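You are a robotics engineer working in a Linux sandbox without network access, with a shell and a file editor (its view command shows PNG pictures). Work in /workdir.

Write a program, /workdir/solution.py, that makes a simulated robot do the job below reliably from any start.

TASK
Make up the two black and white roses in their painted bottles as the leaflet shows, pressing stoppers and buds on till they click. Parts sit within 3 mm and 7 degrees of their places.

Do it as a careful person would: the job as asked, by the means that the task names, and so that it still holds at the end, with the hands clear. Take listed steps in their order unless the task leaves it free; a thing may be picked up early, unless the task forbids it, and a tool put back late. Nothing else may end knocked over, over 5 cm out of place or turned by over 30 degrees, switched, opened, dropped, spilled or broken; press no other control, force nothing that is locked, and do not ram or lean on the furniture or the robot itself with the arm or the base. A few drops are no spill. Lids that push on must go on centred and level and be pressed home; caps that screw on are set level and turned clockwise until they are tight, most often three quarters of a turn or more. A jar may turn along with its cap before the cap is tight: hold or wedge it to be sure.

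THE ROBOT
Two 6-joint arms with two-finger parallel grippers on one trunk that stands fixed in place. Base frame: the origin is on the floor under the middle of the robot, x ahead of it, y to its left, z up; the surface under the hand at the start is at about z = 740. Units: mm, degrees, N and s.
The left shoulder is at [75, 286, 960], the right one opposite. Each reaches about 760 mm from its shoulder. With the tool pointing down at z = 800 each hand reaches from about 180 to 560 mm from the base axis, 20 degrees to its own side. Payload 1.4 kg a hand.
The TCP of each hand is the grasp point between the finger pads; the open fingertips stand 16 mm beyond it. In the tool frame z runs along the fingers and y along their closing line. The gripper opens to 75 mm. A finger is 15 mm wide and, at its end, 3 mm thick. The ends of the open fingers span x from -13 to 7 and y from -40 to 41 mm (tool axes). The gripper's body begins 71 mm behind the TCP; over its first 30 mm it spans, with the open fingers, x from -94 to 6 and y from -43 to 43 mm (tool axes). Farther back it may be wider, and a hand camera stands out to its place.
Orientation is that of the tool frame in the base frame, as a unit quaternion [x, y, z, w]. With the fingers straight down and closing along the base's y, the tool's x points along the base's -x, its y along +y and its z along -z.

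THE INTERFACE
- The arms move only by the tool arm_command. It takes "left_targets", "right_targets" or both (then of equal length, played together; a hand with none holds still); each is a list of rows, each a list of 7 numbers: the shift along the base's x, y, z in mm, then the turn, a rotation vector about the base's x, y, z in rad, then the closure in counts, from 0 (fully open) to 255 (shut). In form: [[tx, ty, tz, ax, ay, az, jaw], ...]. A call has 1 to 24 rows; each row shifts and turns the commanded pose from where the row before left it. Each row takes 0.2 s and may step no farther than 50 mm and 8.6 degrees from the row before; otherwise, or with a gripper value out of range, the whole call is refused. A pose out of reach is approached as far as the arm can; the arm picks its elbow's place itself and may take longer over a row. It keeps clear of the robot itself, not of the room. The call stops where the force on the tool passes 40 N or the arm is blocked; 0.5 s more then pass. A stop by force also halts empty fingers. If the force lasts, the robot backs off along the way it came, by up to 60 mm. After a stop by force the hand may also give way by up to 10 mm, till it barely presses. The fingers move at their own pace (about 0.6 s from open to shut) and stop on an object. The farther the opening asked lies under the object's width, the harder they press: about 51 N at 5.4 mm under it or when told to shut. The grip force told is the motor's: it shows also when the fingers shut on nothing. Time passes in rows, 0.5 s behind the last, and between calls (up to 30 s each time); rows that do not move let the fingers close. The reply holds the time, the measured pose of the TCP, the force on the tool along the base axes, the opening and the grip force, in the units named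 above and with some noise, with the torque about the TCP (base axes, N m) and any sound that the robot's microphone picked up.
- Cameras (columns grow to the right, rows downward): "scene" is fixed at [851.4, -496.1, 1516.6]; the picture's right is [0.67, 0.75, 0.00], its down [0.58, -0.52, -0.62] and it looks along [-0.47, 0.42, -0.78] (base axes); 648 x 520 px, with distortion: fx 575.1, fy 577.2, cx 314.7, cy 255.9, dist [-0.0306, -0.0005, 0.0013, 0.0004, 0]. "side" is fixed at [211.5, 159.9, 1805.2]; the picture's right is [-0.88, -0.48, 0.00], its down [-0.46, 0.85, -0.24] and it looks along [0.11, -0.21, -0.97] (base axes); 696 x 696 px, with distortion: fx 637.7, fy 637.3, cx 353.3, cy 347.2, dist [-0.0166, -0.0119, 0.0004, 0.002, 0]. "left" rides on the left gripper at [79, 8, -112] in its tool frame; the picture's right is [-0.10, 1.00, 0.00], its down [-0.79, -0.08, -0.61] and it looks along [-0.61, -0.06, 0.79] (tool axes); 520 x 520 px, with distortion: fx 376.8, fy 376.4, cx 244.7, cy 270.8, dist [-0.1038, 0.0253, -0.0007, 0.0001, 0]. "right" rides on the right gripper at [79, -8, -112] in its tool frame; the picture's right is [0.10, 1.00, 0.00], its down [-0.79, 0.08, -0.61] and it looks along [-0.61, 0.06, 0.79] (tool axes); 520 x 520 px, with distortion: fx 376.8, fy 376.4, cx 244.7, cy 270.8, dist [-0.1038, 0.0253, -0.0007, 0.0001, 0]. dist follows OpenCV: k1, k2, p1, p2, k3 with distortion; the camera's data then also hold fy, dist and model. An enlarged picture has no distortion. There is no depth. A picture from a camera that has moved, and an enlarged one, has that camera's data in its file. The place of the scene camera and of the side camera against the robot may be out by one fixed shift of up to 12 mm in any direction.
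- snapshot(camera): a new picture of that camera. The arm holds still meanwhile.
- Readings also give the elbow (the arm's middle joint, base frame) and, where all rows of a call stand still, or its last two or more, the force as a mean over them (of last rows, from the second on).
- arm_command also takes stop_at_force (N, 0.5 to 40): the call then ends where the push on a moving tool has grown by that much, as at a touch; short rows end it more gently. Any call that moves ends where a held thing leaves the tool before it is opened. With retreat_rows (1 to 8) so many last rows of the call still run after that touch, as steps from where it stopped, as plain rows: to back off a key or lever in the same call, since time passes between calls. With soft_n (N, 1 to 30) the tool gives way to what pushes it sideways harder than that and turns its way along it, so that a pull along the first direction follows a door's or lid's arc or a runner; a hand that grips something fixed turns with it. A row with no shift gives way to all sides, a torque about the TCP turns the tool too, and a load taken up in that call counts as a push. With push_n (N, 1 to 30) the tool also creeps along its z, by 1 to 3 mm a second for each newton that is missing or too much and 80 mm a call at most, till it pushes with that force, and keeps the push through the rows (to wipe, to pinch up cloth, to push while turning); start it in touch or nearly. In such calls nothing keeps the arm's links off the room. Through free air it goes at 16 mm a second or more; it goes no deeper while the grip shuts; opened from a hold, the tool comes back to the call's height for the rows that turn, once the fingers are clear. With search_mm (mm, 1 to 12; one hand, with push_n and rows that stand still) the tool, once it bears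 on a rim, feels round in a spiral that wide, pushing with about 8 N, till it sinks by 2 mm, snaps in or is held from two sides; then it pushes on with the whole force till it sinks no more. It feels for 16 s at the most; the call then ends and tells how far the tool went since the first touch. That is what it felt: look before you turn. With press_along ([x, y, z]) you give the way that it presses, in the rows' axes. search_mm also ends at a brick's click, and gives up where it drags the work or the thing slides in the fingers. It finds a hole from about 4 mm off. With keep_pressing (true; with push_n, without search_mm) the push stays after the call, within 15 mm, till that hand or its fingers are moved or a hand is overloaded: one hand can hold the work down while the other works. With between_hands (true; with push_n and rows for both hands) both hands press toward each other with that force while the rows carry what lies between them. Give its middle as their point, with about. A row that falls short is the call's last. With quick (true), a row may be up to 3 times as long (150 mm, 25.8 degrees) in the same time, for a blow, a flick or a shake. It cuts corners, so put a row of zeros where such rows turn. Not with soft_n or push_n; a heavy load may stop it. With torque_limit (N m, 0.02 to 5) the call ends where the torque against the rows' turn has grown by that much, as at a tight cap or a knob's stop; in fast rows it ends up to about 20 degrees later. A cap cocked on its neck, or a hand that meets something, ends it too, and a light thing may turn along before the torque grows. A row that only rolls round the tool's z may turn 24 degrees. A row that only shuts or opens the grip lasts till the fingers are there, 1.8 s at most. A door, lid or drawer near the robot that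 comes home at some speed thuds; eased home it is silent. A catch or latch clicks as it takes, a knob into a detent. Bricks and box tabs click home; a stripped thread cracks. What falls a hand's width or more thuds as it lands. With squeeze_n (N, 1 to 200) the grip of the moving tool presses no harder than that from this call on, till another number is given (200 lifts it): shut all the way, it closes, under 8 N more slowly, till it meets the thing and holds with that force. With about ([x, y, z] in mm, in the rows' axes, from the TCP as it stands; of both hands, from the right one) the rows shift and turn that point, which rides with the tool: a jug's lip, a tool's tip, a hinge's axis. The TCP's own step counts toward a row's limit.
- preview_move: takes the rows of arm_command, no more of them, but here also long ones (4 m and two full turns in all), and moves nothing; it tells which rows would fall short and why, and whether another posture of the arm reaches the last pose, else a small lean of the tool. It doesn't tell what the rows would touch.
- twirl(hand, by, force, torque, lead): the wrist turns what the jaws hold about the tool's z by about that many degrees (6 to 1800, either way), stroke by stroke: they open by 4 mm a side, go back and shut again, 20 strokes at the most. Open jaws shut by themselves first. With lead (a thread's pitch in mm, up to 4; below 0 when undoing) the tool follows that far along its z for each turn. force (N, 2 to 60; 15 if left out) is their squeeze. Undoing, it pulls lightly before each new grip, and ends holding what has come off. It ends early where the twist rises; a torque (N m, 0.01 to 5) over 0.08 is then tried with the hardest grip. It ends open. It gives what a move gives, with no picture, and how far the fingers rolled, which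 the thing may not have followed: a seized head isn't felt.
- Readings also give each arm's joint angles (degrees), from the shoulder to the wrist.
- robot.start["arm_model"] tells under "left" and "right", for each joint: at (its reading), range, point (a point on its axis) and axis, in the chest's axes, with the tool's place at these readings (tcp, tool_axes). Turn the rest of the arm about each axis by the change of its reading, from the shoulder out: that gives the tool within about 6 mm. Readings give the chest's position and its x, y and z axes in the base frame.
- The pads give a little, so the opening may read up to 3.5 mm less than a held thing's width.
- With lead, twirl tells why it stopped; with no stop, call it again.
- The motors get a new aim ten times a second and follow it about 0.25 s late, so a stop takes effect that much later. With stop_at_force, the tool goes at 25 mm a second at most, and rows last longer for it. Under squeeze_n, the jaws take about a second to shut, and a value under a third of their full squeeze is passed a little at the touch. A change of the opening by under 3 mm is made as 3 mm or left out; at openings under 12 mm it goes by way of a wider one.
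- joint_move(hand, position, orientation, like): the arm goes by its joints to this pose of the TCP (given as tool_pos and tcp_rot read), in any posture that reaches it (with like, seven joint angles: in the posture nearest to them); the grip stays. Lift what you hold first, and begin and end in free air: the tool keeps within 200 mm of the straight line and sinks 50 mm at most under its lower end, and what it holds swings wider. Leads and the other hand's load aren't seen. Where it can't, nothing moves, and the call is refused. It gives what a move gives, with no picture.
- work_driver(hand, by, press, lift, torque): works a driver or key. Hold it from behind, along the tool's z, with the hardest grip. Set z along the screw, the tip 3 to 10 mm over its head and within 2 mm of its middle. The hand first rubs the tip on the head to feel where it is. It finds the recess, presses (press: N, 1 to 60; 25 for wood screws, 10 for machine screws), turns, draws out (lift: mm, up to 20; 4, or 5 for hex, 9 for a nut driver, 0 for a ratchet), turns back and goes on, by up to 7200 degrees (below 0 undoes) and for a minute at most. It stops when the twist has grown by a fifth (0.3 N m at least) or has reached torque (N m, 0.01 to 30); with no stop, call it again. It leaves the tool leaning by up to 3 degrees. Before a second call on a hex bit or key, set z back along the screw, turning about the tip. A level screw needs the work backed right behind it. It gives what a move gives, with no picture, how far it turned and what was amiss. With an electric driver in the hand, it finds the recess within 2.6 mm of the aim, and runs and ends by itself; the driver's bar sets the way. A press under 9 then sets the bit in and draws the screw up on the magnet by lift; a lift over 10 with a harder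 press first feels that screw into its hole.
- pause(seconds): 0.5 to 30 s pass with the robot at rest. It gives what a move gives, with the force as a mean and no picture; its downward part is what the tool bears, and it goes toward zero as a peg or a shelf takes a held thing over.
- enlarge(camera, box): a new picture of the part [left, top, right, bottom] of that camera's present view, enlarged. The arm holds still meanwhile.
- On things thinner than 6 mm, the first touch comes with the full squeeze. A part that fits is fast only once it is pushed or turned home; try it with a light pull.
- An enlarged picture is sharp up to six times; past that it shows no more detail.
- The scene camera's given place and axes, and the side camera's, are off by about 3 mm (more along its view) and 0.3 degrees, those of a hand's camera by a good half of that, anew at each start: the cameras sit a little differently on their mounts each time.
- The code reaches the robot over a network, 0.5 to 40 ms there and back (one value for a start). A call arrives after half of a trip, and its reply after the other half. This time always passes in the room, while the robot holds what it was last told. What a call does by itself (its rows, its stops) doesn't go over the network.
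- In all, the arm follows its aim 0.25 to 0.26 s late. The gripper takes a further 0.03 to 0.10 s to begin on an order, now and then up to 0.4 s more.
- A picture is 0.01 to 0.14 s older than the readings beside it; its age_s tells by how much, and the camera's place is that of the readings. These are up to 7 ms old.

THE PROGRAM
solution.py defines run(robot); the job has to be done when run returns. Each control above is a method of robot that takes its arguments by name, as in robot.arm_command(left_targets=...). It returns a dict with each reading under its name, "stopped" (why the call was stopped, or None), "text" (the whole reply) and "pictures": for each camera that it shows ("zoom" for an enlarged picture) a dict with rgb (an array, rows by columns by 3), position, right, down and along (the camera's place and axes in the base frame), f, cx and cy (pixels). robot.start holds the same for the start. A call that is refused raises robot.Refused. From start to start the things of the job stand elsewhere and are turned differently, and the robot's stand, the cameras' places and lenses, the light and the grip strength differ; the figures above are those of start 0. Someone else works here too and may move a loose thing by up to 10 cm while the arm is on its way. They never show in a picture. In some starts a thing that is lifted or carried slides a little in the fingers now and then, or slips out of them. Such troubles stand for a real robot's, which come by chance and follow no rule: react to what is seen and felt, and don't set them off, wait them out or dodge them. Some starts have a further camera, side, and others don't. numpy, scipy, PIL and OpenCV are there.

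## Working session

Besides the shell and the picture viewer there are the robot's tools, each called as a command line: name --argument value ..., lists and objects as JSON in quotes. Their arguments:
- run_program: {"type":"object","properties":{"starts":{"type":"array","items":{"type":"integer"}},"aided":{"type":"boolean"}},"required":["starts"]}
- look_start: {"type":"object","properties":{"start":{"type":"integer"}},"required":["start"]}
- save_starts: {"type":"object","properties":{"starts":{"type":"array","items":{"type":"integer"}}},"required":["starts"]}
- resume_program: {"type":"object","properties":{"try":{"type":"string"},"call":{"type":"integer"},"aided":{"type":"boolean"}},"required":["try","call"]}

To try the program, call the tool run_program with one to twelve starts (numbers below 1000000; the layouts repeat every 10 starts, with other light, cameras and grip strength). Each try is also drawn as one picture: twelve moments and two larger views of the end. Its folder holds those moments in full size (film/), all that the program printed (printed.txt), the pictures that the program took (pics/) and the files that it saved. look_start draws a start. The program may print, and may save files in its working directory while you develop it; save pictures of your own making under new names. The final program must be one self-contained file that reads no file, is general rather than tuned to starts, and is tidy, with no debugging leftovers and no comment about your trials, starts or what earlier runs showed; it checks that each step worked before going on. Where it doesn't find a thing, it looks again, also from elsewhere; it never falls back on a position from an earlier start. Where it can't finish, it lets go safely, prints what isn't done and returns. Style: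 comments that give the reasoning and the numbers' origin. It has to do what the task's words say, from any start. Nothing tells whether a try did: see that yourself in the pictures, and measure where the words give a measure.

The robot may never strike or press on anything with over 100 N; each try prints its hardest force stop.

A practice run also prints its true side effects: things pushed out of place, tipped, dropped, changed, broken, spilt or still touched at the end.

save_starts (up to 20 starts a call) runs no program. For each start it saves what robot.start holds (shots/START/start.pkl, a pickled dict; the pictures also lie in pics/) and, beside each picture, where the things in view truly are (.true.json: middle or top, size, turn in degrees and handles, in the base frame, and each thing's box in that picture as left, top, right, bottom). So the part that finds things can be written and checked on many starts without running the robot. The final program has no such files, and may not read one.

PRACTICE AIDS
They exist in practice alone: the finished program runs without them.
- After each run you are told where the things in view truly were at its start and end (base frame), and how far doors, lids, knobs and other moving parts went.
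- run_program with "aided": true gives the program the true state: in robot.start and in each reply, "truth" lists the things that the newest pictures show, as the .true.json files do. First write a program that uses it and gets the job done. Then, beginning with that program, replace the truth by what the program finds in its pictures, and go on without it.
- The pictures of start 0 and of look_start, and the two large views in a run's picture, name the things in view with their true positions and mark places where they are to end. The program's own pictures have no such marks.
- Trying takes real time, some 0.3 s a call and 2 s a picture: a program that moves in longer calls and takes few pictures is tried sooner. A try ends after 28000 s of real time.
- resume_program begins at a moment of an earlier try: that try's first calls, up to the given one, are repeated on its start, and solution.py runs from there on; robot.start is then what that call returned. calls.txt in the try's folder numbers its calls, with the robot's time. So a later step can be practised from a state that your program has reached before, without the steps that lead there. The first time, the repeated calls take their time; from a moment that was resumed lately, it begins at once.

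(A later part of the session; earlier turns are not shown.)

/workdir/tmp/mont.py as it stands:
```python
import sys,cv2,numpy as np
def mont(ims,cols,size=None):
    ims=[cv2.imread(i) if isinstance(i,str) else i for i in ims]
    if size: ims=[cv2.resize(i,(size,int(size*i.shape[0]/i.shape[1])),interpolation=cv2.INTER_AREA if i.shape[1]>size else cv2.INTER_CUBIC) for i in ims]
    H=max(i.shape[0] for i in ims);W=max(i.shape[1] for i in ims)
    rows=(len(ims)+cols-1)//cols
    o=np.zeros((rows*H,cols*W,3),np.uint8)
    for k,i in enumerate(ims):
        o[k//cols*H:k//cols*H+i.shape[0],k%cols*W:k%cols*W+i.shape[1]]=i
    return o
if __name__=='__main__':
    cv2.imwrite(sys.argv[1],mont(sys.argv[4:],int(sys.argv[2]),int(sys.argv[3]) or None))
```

View /workdir/runs/003_start0/film.png

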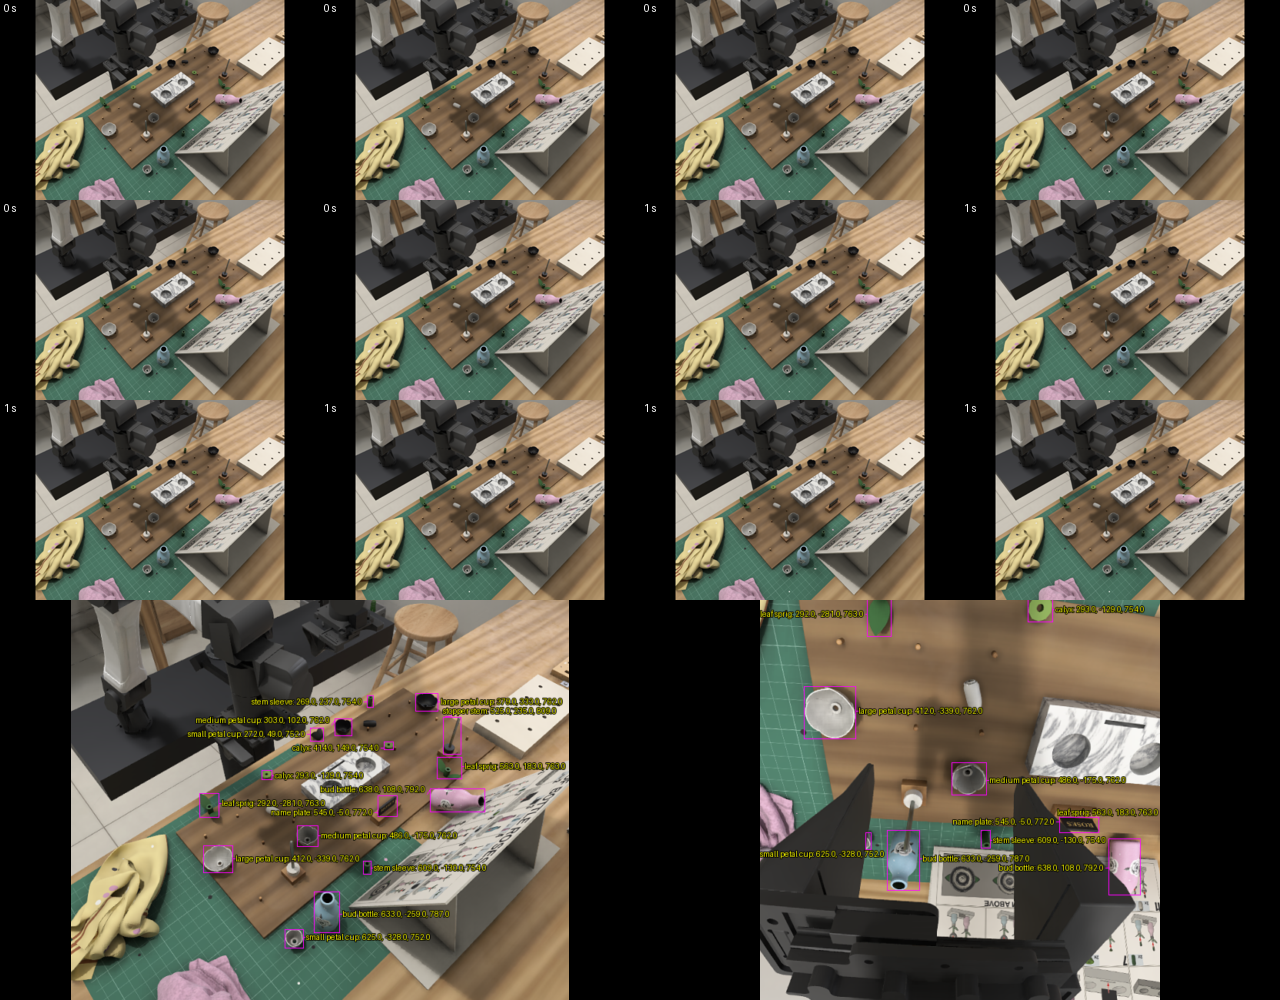

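View /workdir/tmp/a.png

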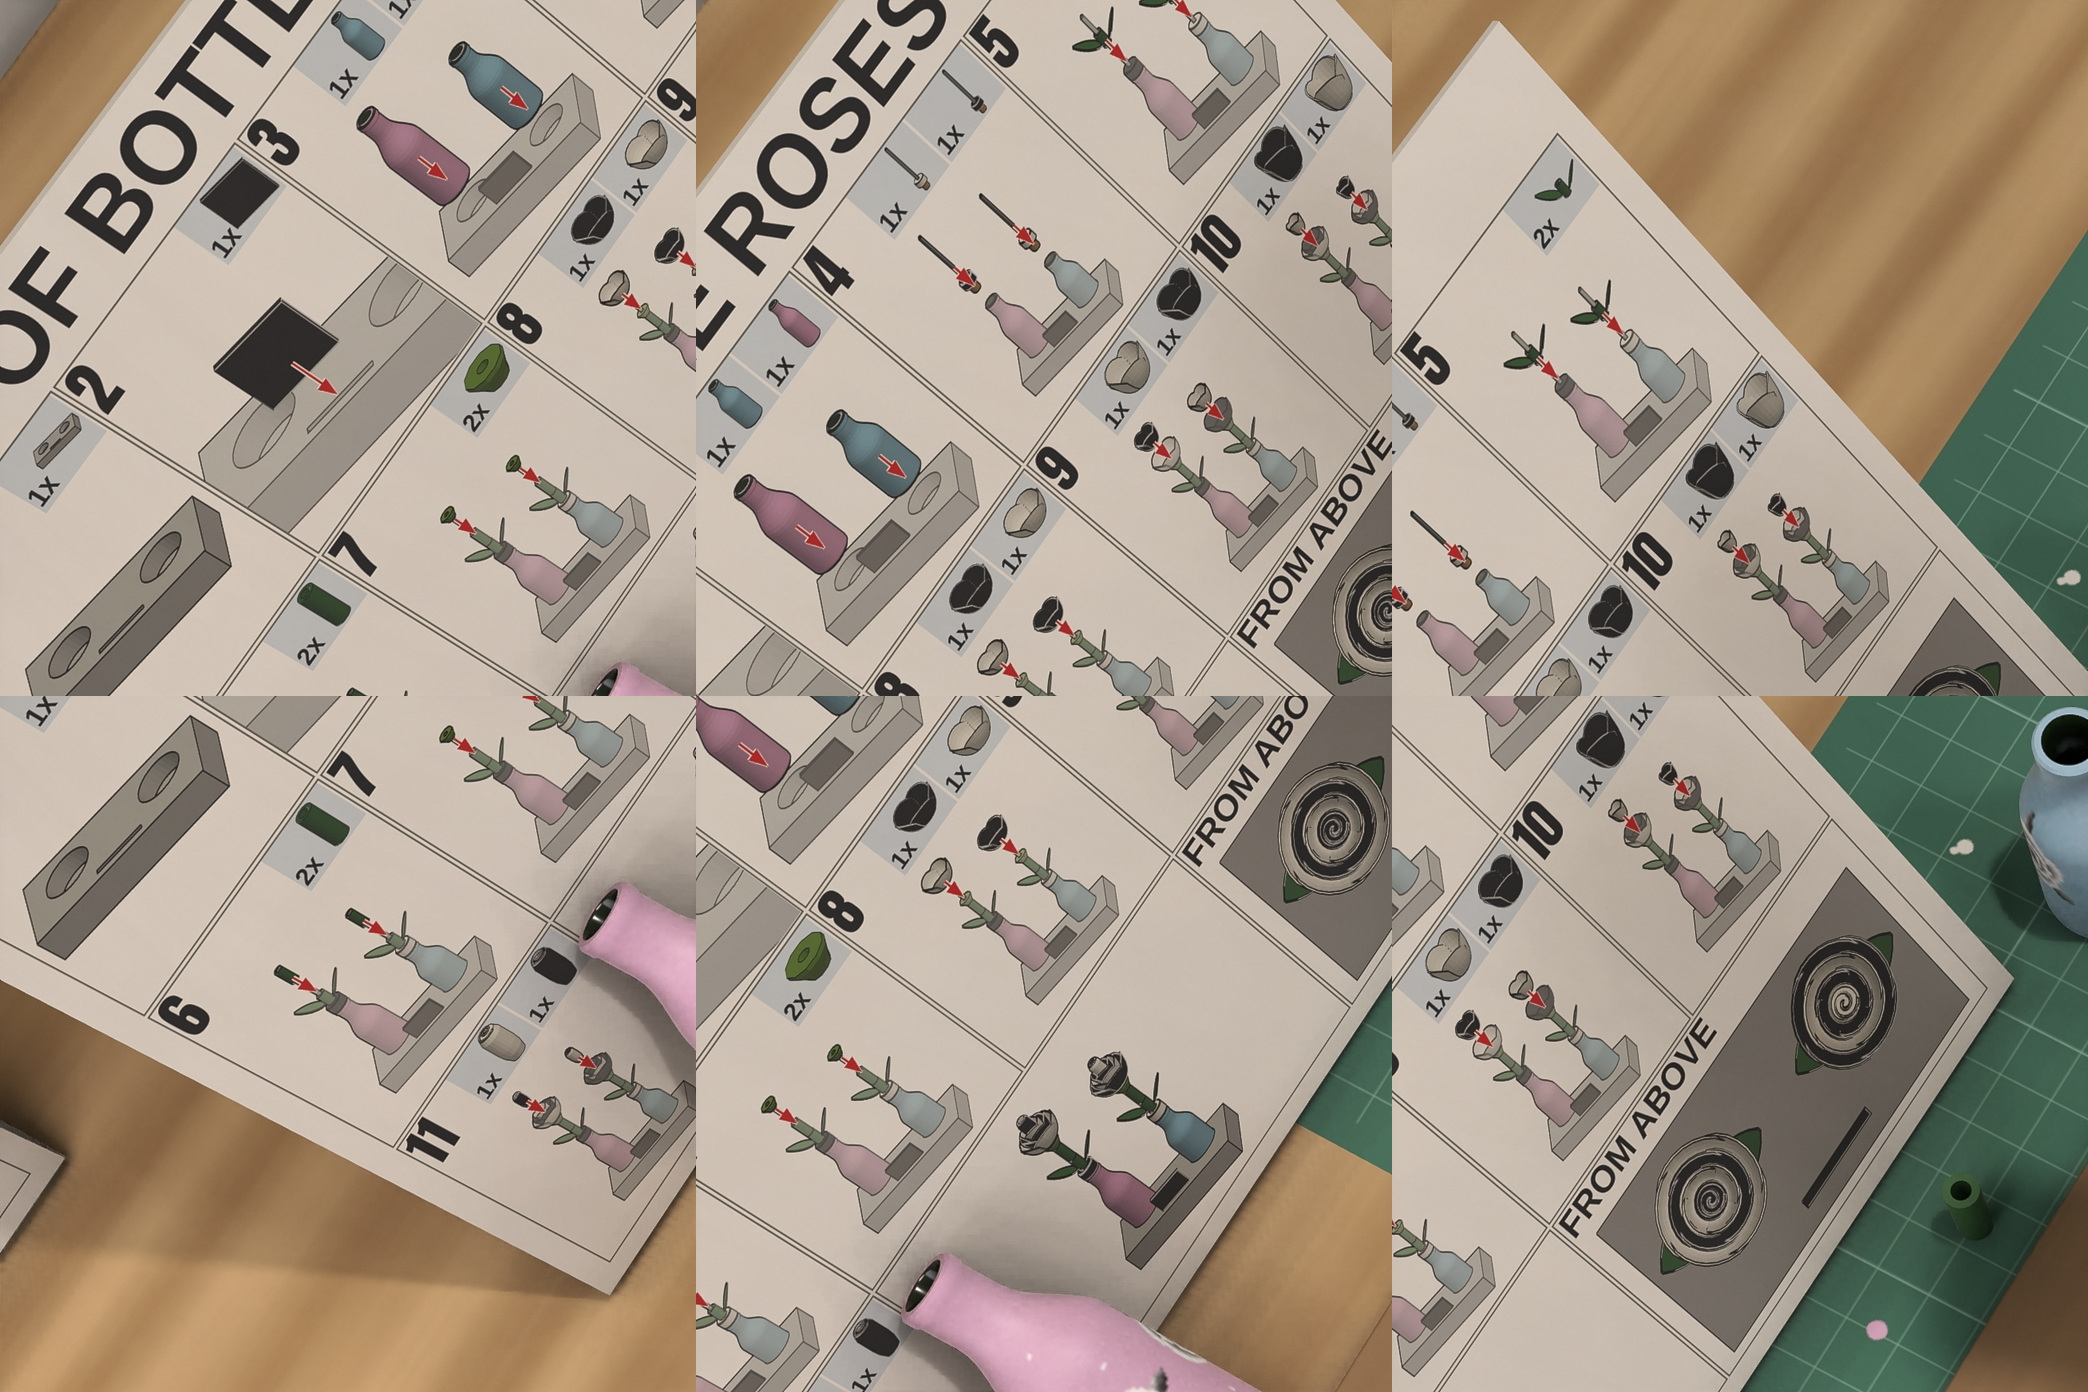

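```bash
cd /workdir; cat > solution.py <<'E'
import numpy as np, pickle, cv2
def proj(c,P):
    d=np.asarray(P,float)-c['position']
    x,y=d@c['right']/(d@c['along']),d@c['down']/(d@c['along'])
    if 'dist' in c:
        k=c['dist'];r2=x*x+y*y;s=1+k[0]*r2+k[1]*r2*r2
        x,y=x*s+2*k[2]*x*y+k[3]*(r2+2*x*x),y*s+k[2]*(r2+2*y*y)+2*k[3]*x*y
    return np.array([c['f']*x+c['cx'],c.get('fy',c['f'])*y+c['cy']])
def run(robot):
    c=robot.start['pictures']['side']
    print(c['position'])
    out=[]
    for y in (-230,-110,10,130):
        for x,z in ((660,790),(740,880)):
            u=proj(c,[x,y,z])
            try:
                r=robot.enlarge(camera='side',box=[int(u[0]-58),int(u[1]-58),int(u[0]+58),int(u[1]+58)])
                print(r['text'])
            except robot.Refused as e: print(e)
E
python3 tmp/mont.py tmp/a.png 5 380 shots/{1,3,4,5,6,7,9,13,14,16}/pics/000_side.png
```

```text
(no output)
```

View /workdir/tmp/a.png

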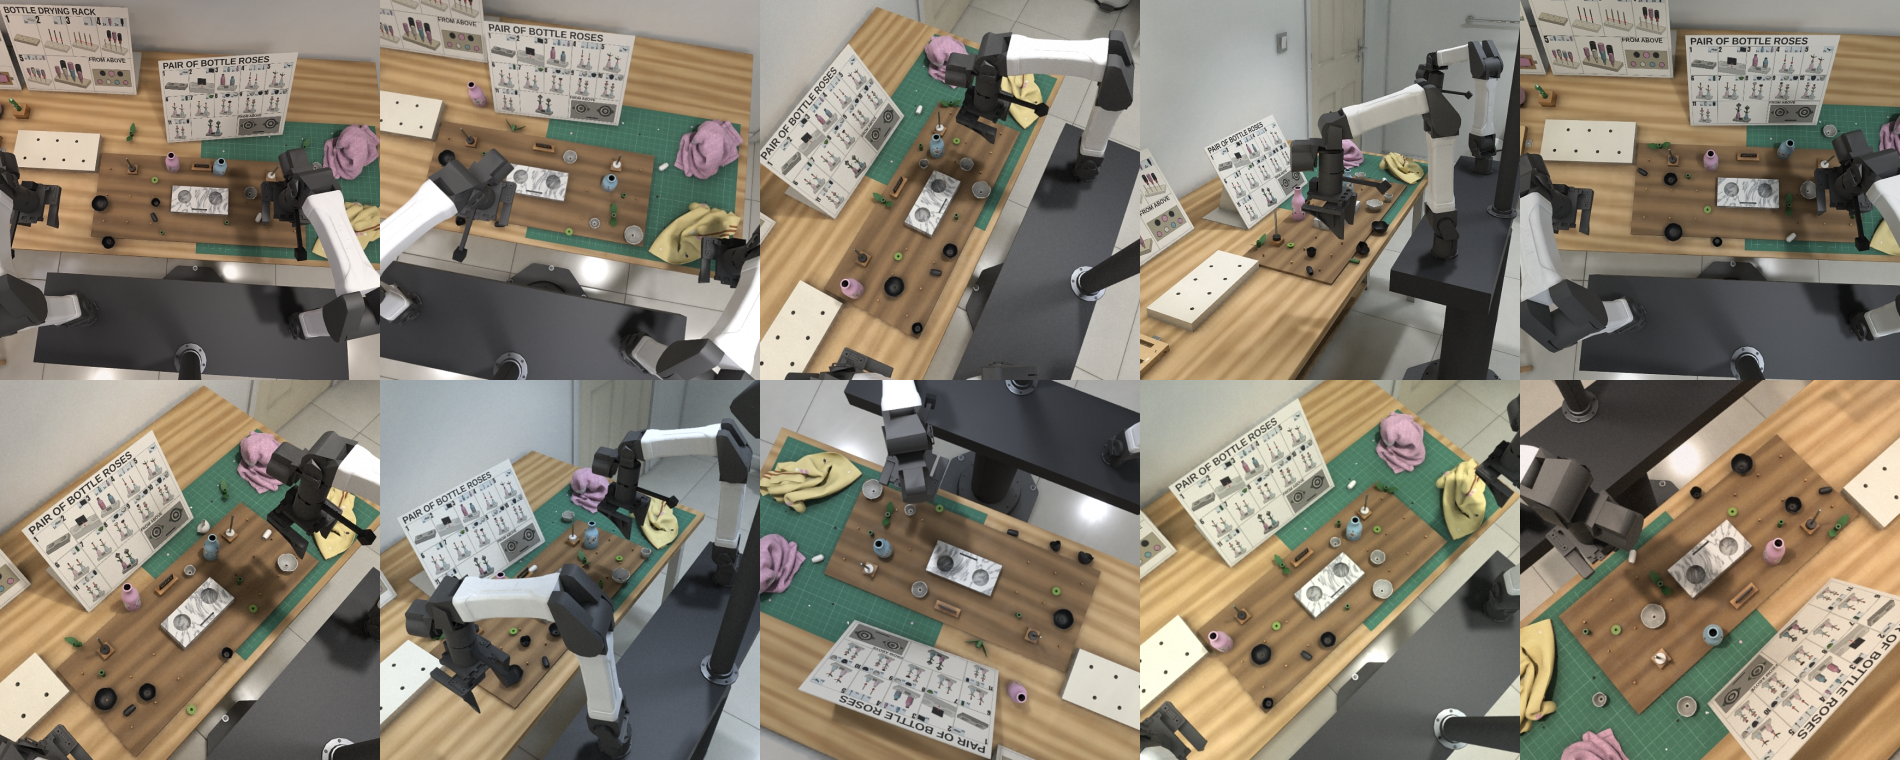

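```bash
cd /workdir; cat > solution.py <<'E'
import numpy as np, pickle, cv2
def proj(c,P):
    d=np.asarray(P,float)-c['position']
    x,y=d@c['right']/(d@c['along']),d@c['down']/(d@c['along'])
    if 'dist' in c:
        k=c['dist'];r2=x*x+y*y;s=1+k[0]*r2+k[1]*r2*r2
        x,y=x*s+2*k[2]*x*y+k[3]*(r2+2*x*x),y*s+k[2]*(r2+2*y*y)+2*k[3]*x*y
    return np.array([c['f']*x+c['cx'],c.get('fy',c['f'])*y+c['cy']])
def run(robot):
    for b in ([300,70,416,186],[390,70,506,186],[470,70,586,186],[300,130,416,246],[390,130,506,246],[450,130,566,246],[460,170,545,240],[380,170,450,240]):
        r=robot.enlarge(camera='side',box=b)
        print(r['text'])
E
```

```text
(no output)
```

run_program --starts '[6]' --aided true

```text
start 6: the program ran to its end; ended at 0 s after 8 calls; force stops 0; side effects: none; picture: runs/004_start6/film.png
truly, at the start (base frame, mm): bud bottle middle [518.0, 114.0, 806.0], turned 82.0 degrees; leaf sprig middle [573.0, 282.0, 763.0], turned -83.0 degrees; stem sleeve middle [364.0, -334.0, 763.0], turned 148.0 degrees; calyx middle [370.0, 119.0, 754.0], turned 60.0 degrees; large petal cup middle [440.0, -195.0, 762.0], turned 143.0 degrees; medium petal cup middle [460.0, 238.0, 762.0], turned -129.0 degrees; small petal cup middle [501.0, -407.0, 752.0], turned 24.0 degrees; bud bottle middle [566.0, -122.0, 796.0], turned 117.0 degrees; leaf sprig middle [392.0, -133.0, 763.0], turned -2.0 degrees; stem sleeve middle [473.0, 184.0, 763.0], turned -25.0 degrees; calyx middle [404.0, -281.0, 754.0], turned 30.0 degrees; large petal cup middle [295.0, 219.0, 762.0], turned 73.0 degrees; medium petal cup middle [643.0, -270.0, 753.0], turned -178.0 degrees; small petal cup middle [273.0, 85.0, 753.0], turned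 143.0 degrees; name plate middle [545.0, -5.0, 772.0], turned -90.0 degrees; stopper stem middle [525.0, 235.0, 809.0], turned -90.0 degrees
truly, at the end (base frame, mm): bud bottle middle [518.0, 114.0, 806.0], turned 82.0 degrees; leaf sprig middle [573.0, 282.0, 763.0], turned -83.0 degrees; stem sleeve middle [364.0, -334.0, 763.0], turned 148.0 degrees; calyx middle [370.0, 119.0, 754.0], turned 60.0 degrees; large petal cup middle [440.0, -195.0, 762.0], turned 143.0 degrees; medium petal cup middle [460.0, 238.0, 762.0], turned -129.0 degrees; small petal cup middle [501.0, -407.0, 752.0], turned 24.0 degrees; bud bottle middle [566.0, -122.0, 796.0], turned 117.0 degrees; leaf sprig middle [392.0, -133.0, 763.0], turned -2.0 degrees; stem sleeve middle [473.0, 184.0, 763.0], turned -25.0 degrees; calyx middle [404.0, -281.0, 754.0], turned 30.0 degrees; large petal cup middle [295.0, 219.0, 762.0], turned 73.0 degrees; medium petal cup middle [643.0, -270.0, 753.0], turned -178.0 degrees; small petal cup middle [273.0, 85.0, 753.0], turned 143.0 degrees; name plate middle [545.0, -5.0, 772.0], turned -90.0 degrees; stopper stem middle [525.0, 235.0, 809.0], turned -90.0 degrees
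5.94 times; it has an f, cx and cy of its own
5.94 times; it has an f, cx and cy of its own
5.93 times; it has an f, cx and cy of its own
5.97 times; it has an f, cx and cy of its own
5.97 times; it has an f, cx and cy of its own
5.96 times; it has an f, cx and cy of its own
8.16 times; it has an f, cx and cy of its own
9.90 times; it has an f, cx and cy of its own
```

```bash
cd /workdir; ls runs; d=$(ls -d runs/*|tail -1); python3 tmp/mont.py tmp/a.png 3 0 $d/pics/00[1-6]_zoom.png;python3 tmp/mont.py tmp/b.png 2 0 $d/pics/00[7-8]_zoom.png
```

```text
002_start2
003_start0
004_start6
```

View /workdir/tmp/a.png

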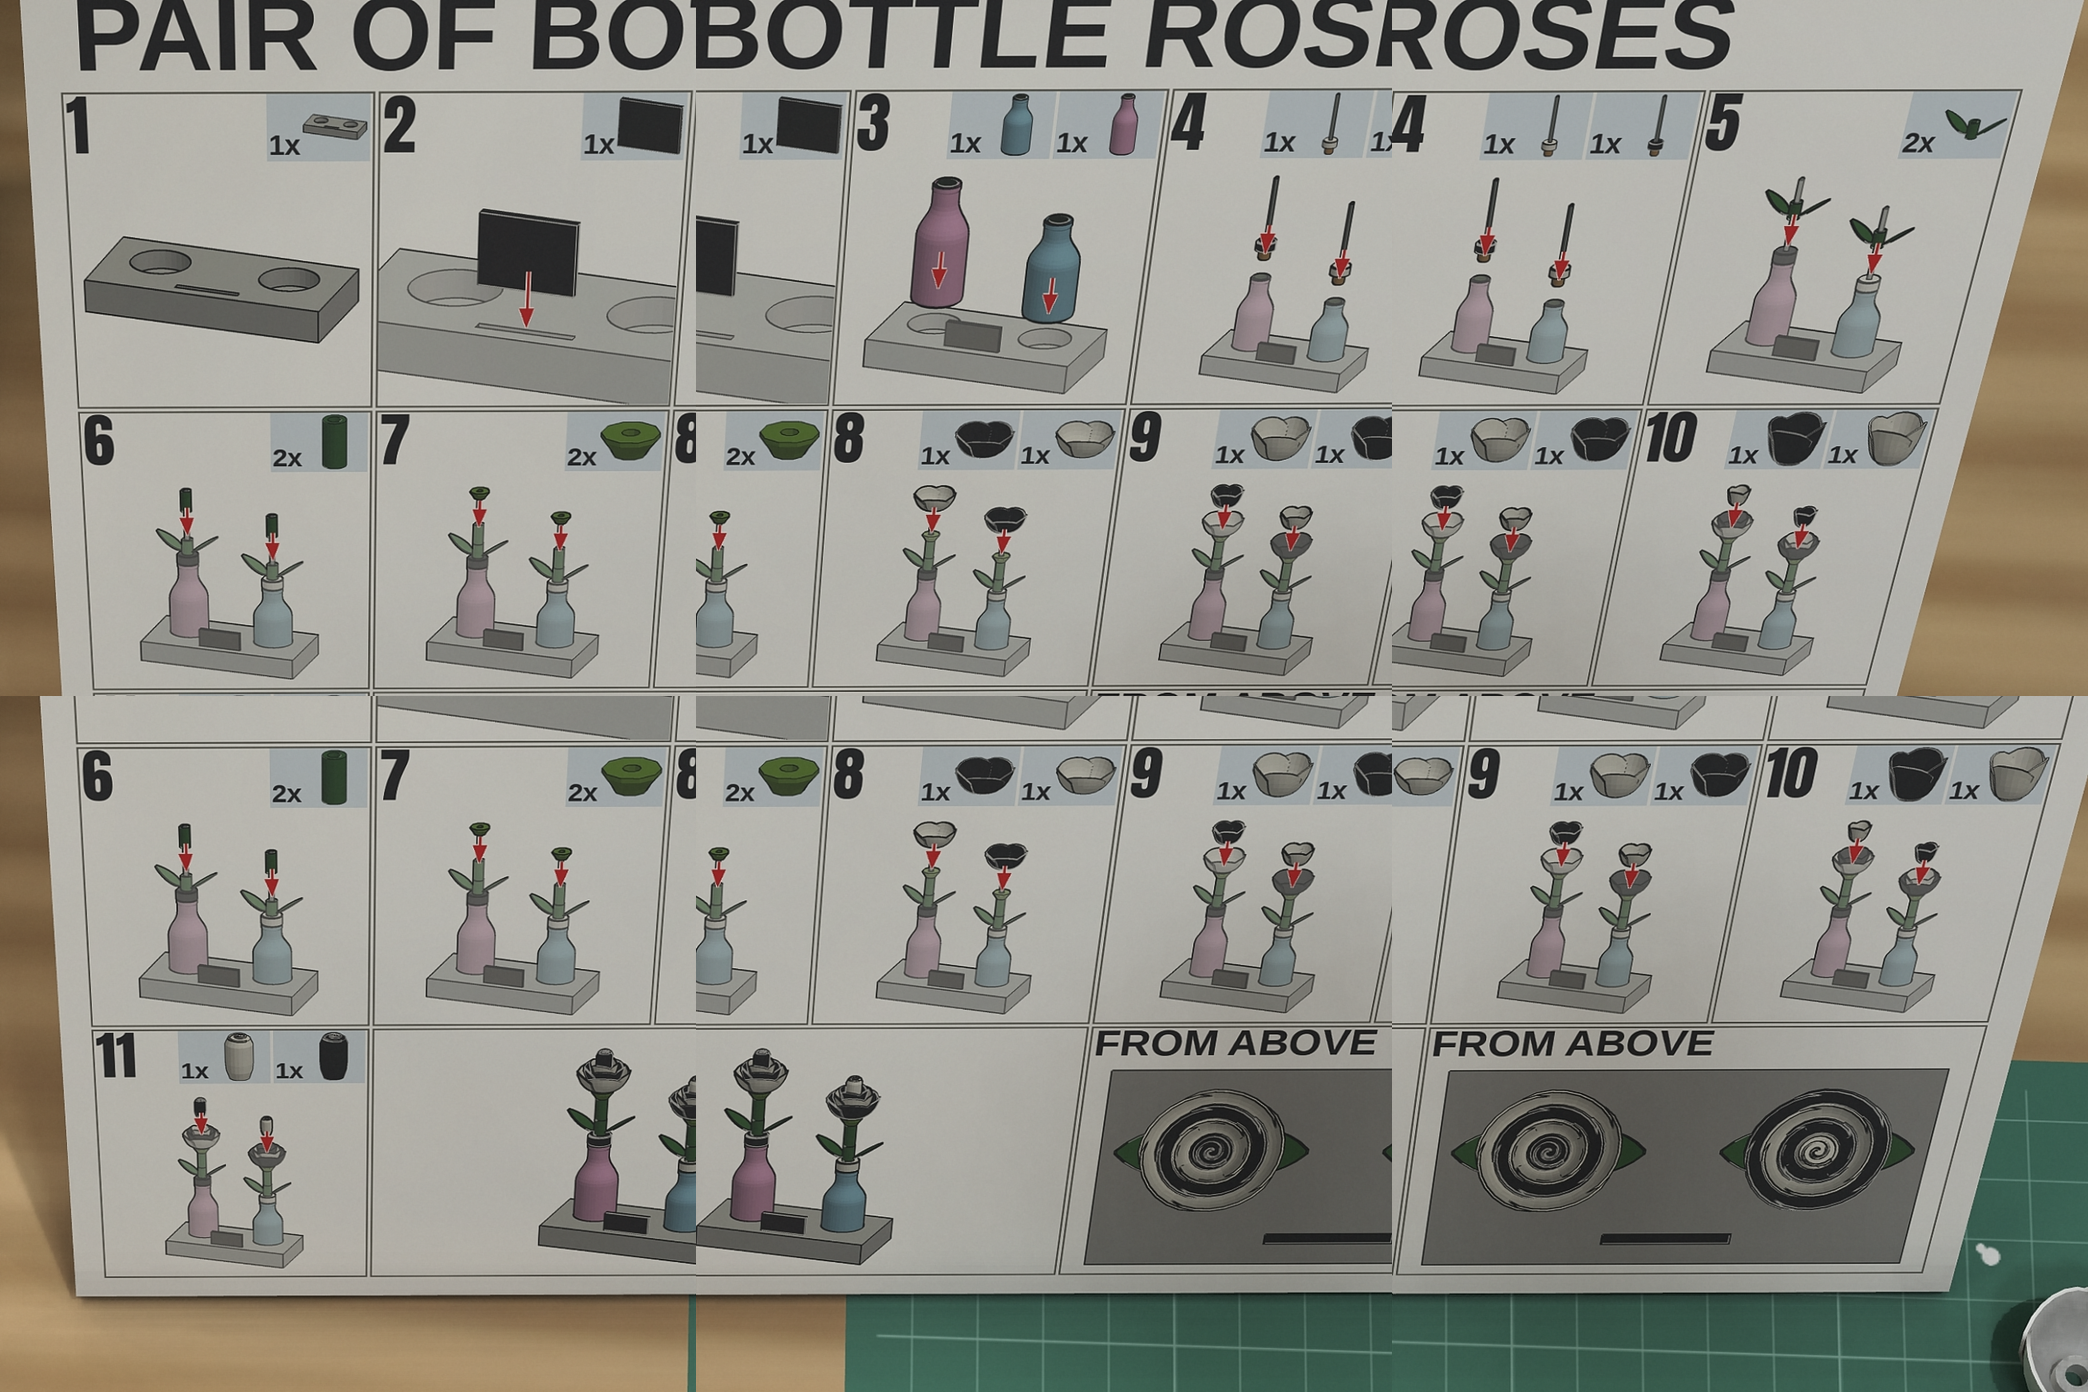

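View /workdir/tmp/b.png

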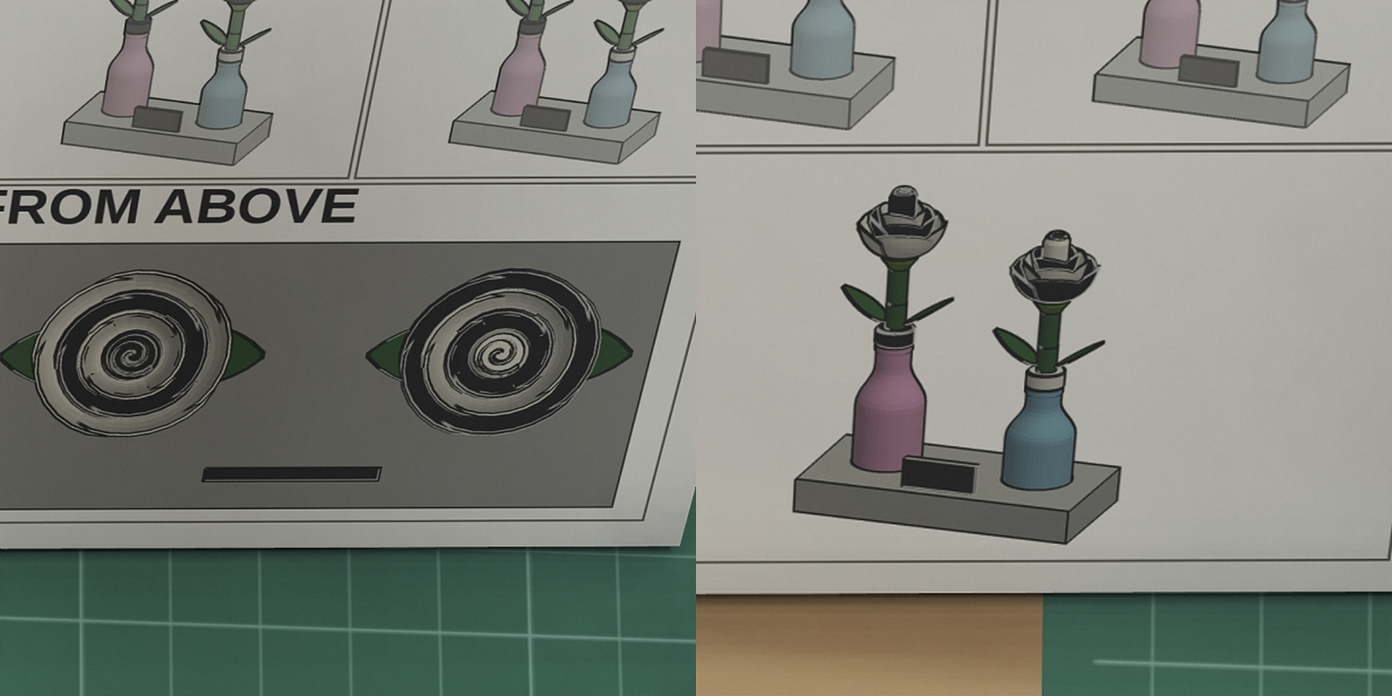

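```bash
cd /workdir
cat > solution.py <<'E'
import numpy as np, pickle, cv2
def proj(c,P):
    d=np.asarray(P,float)-c['position']
    x,y=d@c['right']/(d@c['along']),d@c['down']/(d@c['along'])
    if 'dist' in c:
        k=c['dist'];r2=x*x+y*y;s=1+k[0]*r2+k[1]*r2*r2
        x,y=x*s+2*k[2]*x*y+k[3]*(r2+2*x*x),y*s+k[2]*(r2+2*y*y)+2*k[3]*x*y
    return np.array([c['f']*x+c['cx'],c.get('fy',c['f'])*y+c['cy']])
def run(robot):
    c=robot.start['pictures']['scene']
    for P in ([530,230,790],[420,0,770],[540,40,790],[370,300,760],[520,-260,790],[320,140,760]):
        u=proj(c,P)
        r=robot.enlarge(camera='scene',box=[int(u[0]-65),int(u[1]-52),int(u[0]+65),int(u[1]+52)])
        print(r['text'])
E
```

```text
(no output)
```

run_program --starts '[6]' --aided true

```text
start 6: the program ran to its end; ended at 0 s after 6 calls; force stops 0; side effects: none; picture: runs/005_start6/film.png
truly, at the start (base frame, mm): bud bottle middle [518.0, 114.0, 806.0], turned 82.0 degrees; leaf sprig middle [573.0, 282.0, 763.0], turned -83.0 degrees; stem sleeve middle [364.0, -334.0, 763.0], turned 148.0 degrees; calyx middle [370.0, 119.0, 754.0], turned 60.0 degrees; large petal cup middle [440.0, -195.0, 762.0], turned 143.0 degrees; medium petal cup middle [460.0, 238.0, 762.0], turned -129.0 degrees; small petal cup middle [501.0, -407.0, 752.0], turned 24.0 degrees; bud bottle middle [566.0, -122.0, 796.0], turned 117.0 degrees; leaf sprig middle [392.0, -133.0, 763.0], turned -2.0 degrees; stem sleeve middle [473.0, 184.0, 763.0], turned -25.0 degrees; calyx middle [404.0, -281.0, 754.0], turned 30.0 degrees; large petal cup middle [295.0, 219.0, 762.0], turned 73.0 degrees; medium petal cup middle [643.0, -270.0, 753.0], turned -178.0 degrees;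 small petal cup middle [273.0, 85.0, 753.0], turned 143.0 degrees; name plate middle [545.0, -5.0, 772.0], turned -90.0 degrees; stopper stem middle [525.0, 235.0, 809.0], turned -90.0 degrees
truly, at the end (base frame, mm): bud bottle middle [518.0, 114.0, 806.0], turned 82.0 degrees; leaf sprig middle [573.0, 282.0, 763.0], turned -83.0 degrees; stem sleeve middle [364.0, -334.0, 763.0], turned 148.0 degrees; calyx middle [370.0, 119.0, 754.0], turned 60.0 degrees; large petal cup middle [440.0, -195.0, 762.0], turned 143.0 degrees; medium petal cup middle [460.0, 238.0, 762.0], turned -129.0 degrees; small petal cup middle [501.0, -407.0, 752.0], turned 24.0 degrees; bud bottle middle [566.0, -122.0, 796.0], turned 117.0 degrees; leaf sprig middle [392.0, -133.0, 763.0], turned -2.0 degrees; stem sleeve middle [473.0, 184.0, 763.0], turned -25.0 degrees; calyx middle [404.0, -281.0, 754.0], turned 30.0 degrees; large petal cup middle [295.0, 219.0, 762.0], turned 73.0 degrees; medium petal cup middle [643.0, -270.0, 753.0], turned -178.0 degrees; small petal cup middle [273.0, 85.0, 753.0], turned 143.0 degrees; name plate middle [545.0, -5.0, 772.0], turned -90.0 degrees; stopper stem middle [525.0, 235.0, 809.0], turned -90.0 degrees
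4.96 times; it has an f, cx and cy of its own
4.98 times; it has an f, cx and cy of its own
4.98 times; it has an f, cx and cy of its own
4.93 times; it has an f, cx and cy of its own
4.95 times; it has an f, cx and cy of its own
4.96 times; it has an f, cx and cy of its own
```

```bash
cd /workdir; d=$(ls -d runs/*|tail -1); python3 tmp/mont.py tmp/a.png 3 0 $d/pics/00[1-6]_zoom.png
```

```text
(no output)
```

View /workdir/tmp/a.png

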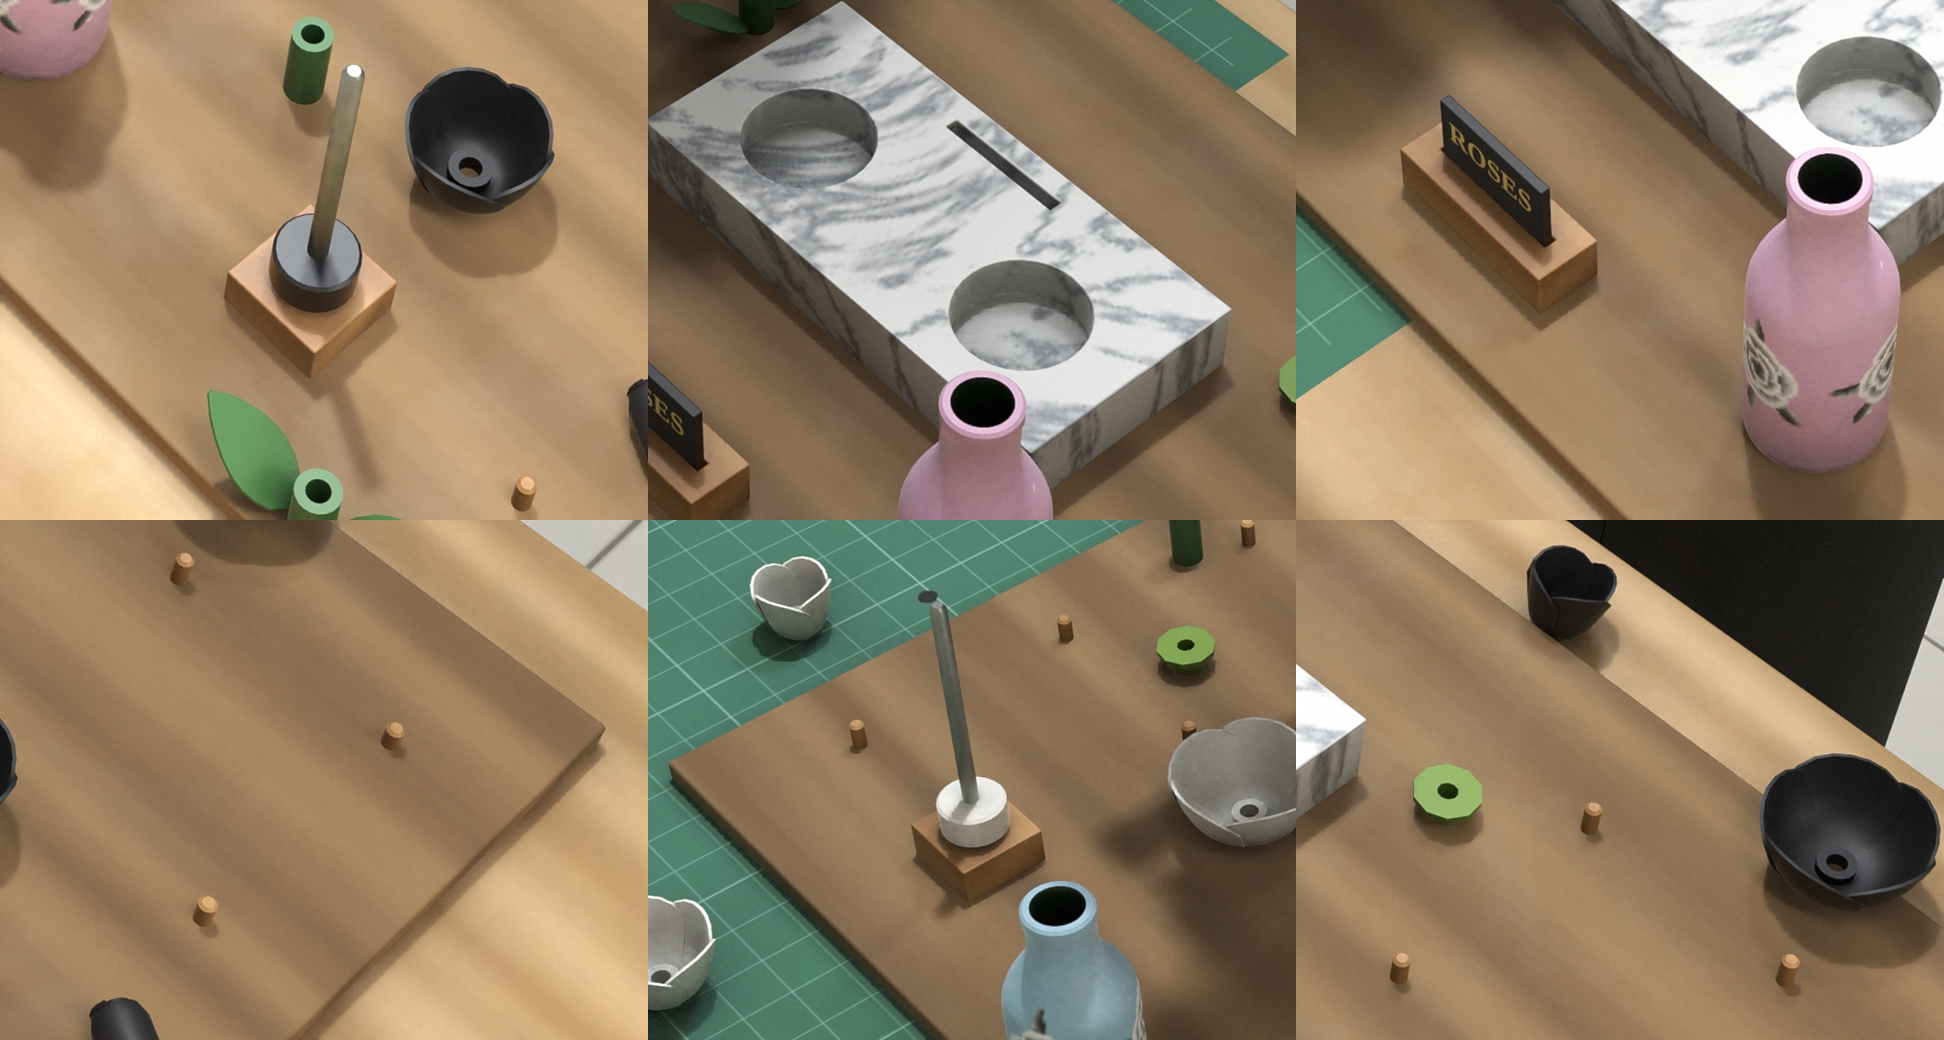

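```bash
cd /workdir; cat > solution.py <<'E'
import numpy as np, pickle, cv2
def run(robot):
    cmd=np.array(robot.start['left_tool_pos'],float)
    def mv(d,n=1,**kw):
        nonlocal cmd
        rows=[[d[0]/n,d[1]/n,d[2]/n,0,0,0,0]]*n
        r=robot.arm_command(left_targets=rows,**kw)
        cmd=cmd+d
        print(d,n,'t',r['clock'],'pos',r['left_tool_pos'],'err',np.round(r['left_tool_pos']-cmd,1),r['left_tcp_rot'],r['left_contact_force'],r['left_joint angles'],r['stopped'])
        return r
    mv([100,-150,0],5)
    mv([0,0,0]);mv([0,0,0])
    mv([0,0,-60],3)
    mv([0,0,0],3)
    for i in range(8): mv([1,0,0])
    for i in range(8): mv([-1,0,0])
    for i in range(8): mv([0,1,0])
    for i in range(8): mv([0,-1,0])
    for i in range(8): mv([0,0,1])
    for i in range(8): mv([0,0,-1])
    for i in range(3): mv([0,0,-10])
    r=robot.pause(seconds=3);print(r['text'])
    r=robot.preview_move(left_targets=[[0,0,150,0,0,0,0]]);print(r)
E
```

```text
(no output)
```

run_program --starts '[6]' --aided true

```text
start 6: the program ran to its end; ended at 46 s after 58 calls; force stops 0; side effects: none; picture: runs/006_start6/film.png
truly, at the start (base frame, mm): bud bottle middle [518.0, 114.0, 806.0], turned 82.0 degrees; leaf sprig middle [573.0, 282.0, 763.0], turned -83.0 degrees; stem sleeve middle [364.0, -334.0, 763.0], turned 148.0 degrees; calyx middle [370.0, 119.0, 754.0], turned 60.0 degrees; large petal cup middle [440.0, -195.0, 762.0], turned 143.0 degrees; medium petal cup middle [460.0, 238.0, 762.0], turned -129.0 degrees; small petal cup middle [501.0, -407.0, 752.0], turned 24.0 degrees; bud bottle middle [566.0, -122.0, 796.0], turned 117.0 degrees; leaf sprig middle [392.0, -133.0, 763.0], turned -2.0 degrees; stem sleeve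 middle [473.0, 184.0, 763.0], turned -25.0 degrees; calyx middle [404.0, -281.0, 754.0], turned 30.0 degrees; large petal cup middle [295.0, 219.0, 762.0], turned 73.0 degrees; medium petal cup middle [643.0, -270.0, 753.0], turned -178.0 degrees; small petal cup middle [273.0, 85.0, 753.0], turned 143.0 degrees; name plate middle [545.0, -5.0, 772.0], turned -90.0 degrees; stopper stem middle [525.0, 235.0, 809.0], turned -90.0 degrees
truly, at the end (base frame, mm): bud bottle middle [518.0, 114.0, 806.0], turned 82.0 degrees; leaf sprig middle [573.0, 282.0, 763.0], turned -83.0 degrees; stem sleeve middle [364.0, -334.0, 763.0], turned 148.0 degrees; calyx middle [370.0, 119.0, 754.0], turned 60.0 degrees; large petal cup middle [440.0, -195.0, 762.0], turned 143.0 degrees; medium petal cup middle [460.0, 238.0, 762.0], turned -129.0 degrees; small petal cup middle [501.0, -407.0, 752.0], turned 24.0 degrees; bud bottle middle [566.0, -122.0, 796.0], turned 117.0 degrees; leaf sprig middle [392.0, -133.0, 763.0], turned -2.0 degrees; stem sleeve middle [473.0, 184.0, 763.0], turned -25.0 degrees; calyx middle [404.0, -281.0, 754.0], turned 30.0 degrees; large petal cup middle [295.0, 219.0, 762.0], turned 73.0 degrees; medium petal cup middle [643.0, -270.0, 753.0], turned -178.0 degrees; small petal cup middle [273.0, 85.0, 753.0], turned 143.0 degrees; name plate middle [545.0, -5.0, 772.0], turned -90.0 degrees; stopper stem middle [525.0, 235.0, 809.0], turned -90.0 degrees
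 4 at its end (1 is at the shoulder); short by 13.0 mm and 0.0 degrees; no clear posture reaches the last pose from here; it does with the tool turned by [11.0, -11.0, 0.0] degrees about the base axes)', 'truth': [{'name': 'bud bottle', 'centre': [518.0, 114.0, 806.0], 'size': [45.0, 45.0, 115.0], 'yaw': 82.0, 'tilt': 0, 'foot_top_z': [749.0, 864.0]}, {'name': 'leaf sprig', 'centre': [573.0, 282.0, 763.0], 'size': [75.0, 20.0, 29.0], 'yaw': -83.0, 'tilt': 0, 'foot_top_z': [749.0, 778.0]}, {'name': 'stem sleeve', 'centre': [364.0, -334.0, 763.0], 'size': [12.0, 12.0, 28.0], 'yaw': 148.0, 'tilt': 0, 'foot_top_z': [749.0, 777.0]}, {'name': 'calyx', 'centre': [370.0, 119.0, 754.0], 'size': [23.0, 23.0, 10.0], 'yaw': 60.0, 'tilt': 0, 'foot_top_z': [749.0, 759.0]}, {'name': 'large petal cup', 'centre': [440.0, -195.0, 762.0], 'size': [55.0, 55.0, 27.0], 'yaw': 143.0, 'tilt': 0, 'foot_top_z': [749.0, 776.0]}, {'name': 'medium petal cup', 'centre': [460.0, 238.0, 762.0], 'size': [42.0, 42.0, 27.0], 'yaw': -129.0, 'tilt': 0, 'foot_top_z': [749.0, 776.0]}, {'name': 'small petal cup', 'centre': [501.0, -407.0, 752.0], 'size': [29.0, 29.0, 25.0], 'yaw': 24.0, 'tilt': 0, 'foot_top_z': [740.0, 765.0]}, {'name': 'bud bottle', 'centre': [566.0, -122.0, 796.0], 'size': [45.0, 45.0, 95.0], 'yaw': 117.0, 'tilt': 0, 'foot_top_z': [749.0, 844.0]}, {'name': 'leaf sprig', 'centre': [392.0, -133.0, 763.0], 'size': [75.0, 20.0, 29.0], 'yaw': -2.0, 'tilt': 0, 'foot_top_z': [749.0, 778.0]}, {'name': 'stem sleeve', 'centre': [473.0, 184.0, 763.0], 'size': [12.0, 12.0, 28.0], 'yaw': -25.0, 'tilt': 0, 'foot_top_z': [749.0, 777.0]}, {'name': 'calyx', 'centre': [404.0, -281.0, 754.0], 'size': [23.0, 23.0, 10.0], 'yaw': 30.0, 'tilt': 0, 'foot_top_z': [749.0, 759.0]}, {'name': 'large petal cup', 'centre':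 [295.0, 219.0, 762.0], 'size': [55.0, 55.0, 27.0], 'yaw': 73.0, 'tilt': 0, 'foot_top_z': [749.0, 776.0]}, {'name': 'medium petal cup', 'centre': [643.0, -270.0, 753.0], 'size': [42.0, 42.0, 27.0], 'yaw': -178.0, 'tilt': 0, 'foot_top_z': [740.0, 767.0]}, {'name': 'small petal cup', 'centre': [273.0, 85.0, 753.0], 'size': [29.0, 29.0, 25.0], 'yaw': 143.0, 'tilt': 12, 'foot_top_z': [737.0, 770.0]}, {'name': 'name plate', 'centre': [545.0, -5.0, 772.0], 'size': [50.0, 4.0, 40.0], 'yaw': -90.0, 'tilt': 0, 'foot_top_z': [752.0, 792.0]}, {'name': 'stopper stem', 'centre': [525.0, 235.0, 809.0], 'size': [25.0, 25.0, 115.0], 'yaw': -90.0, 'tilt': 0, 'foot_top_z': [752.0, 867.0]}], 'pictures': {}}
```

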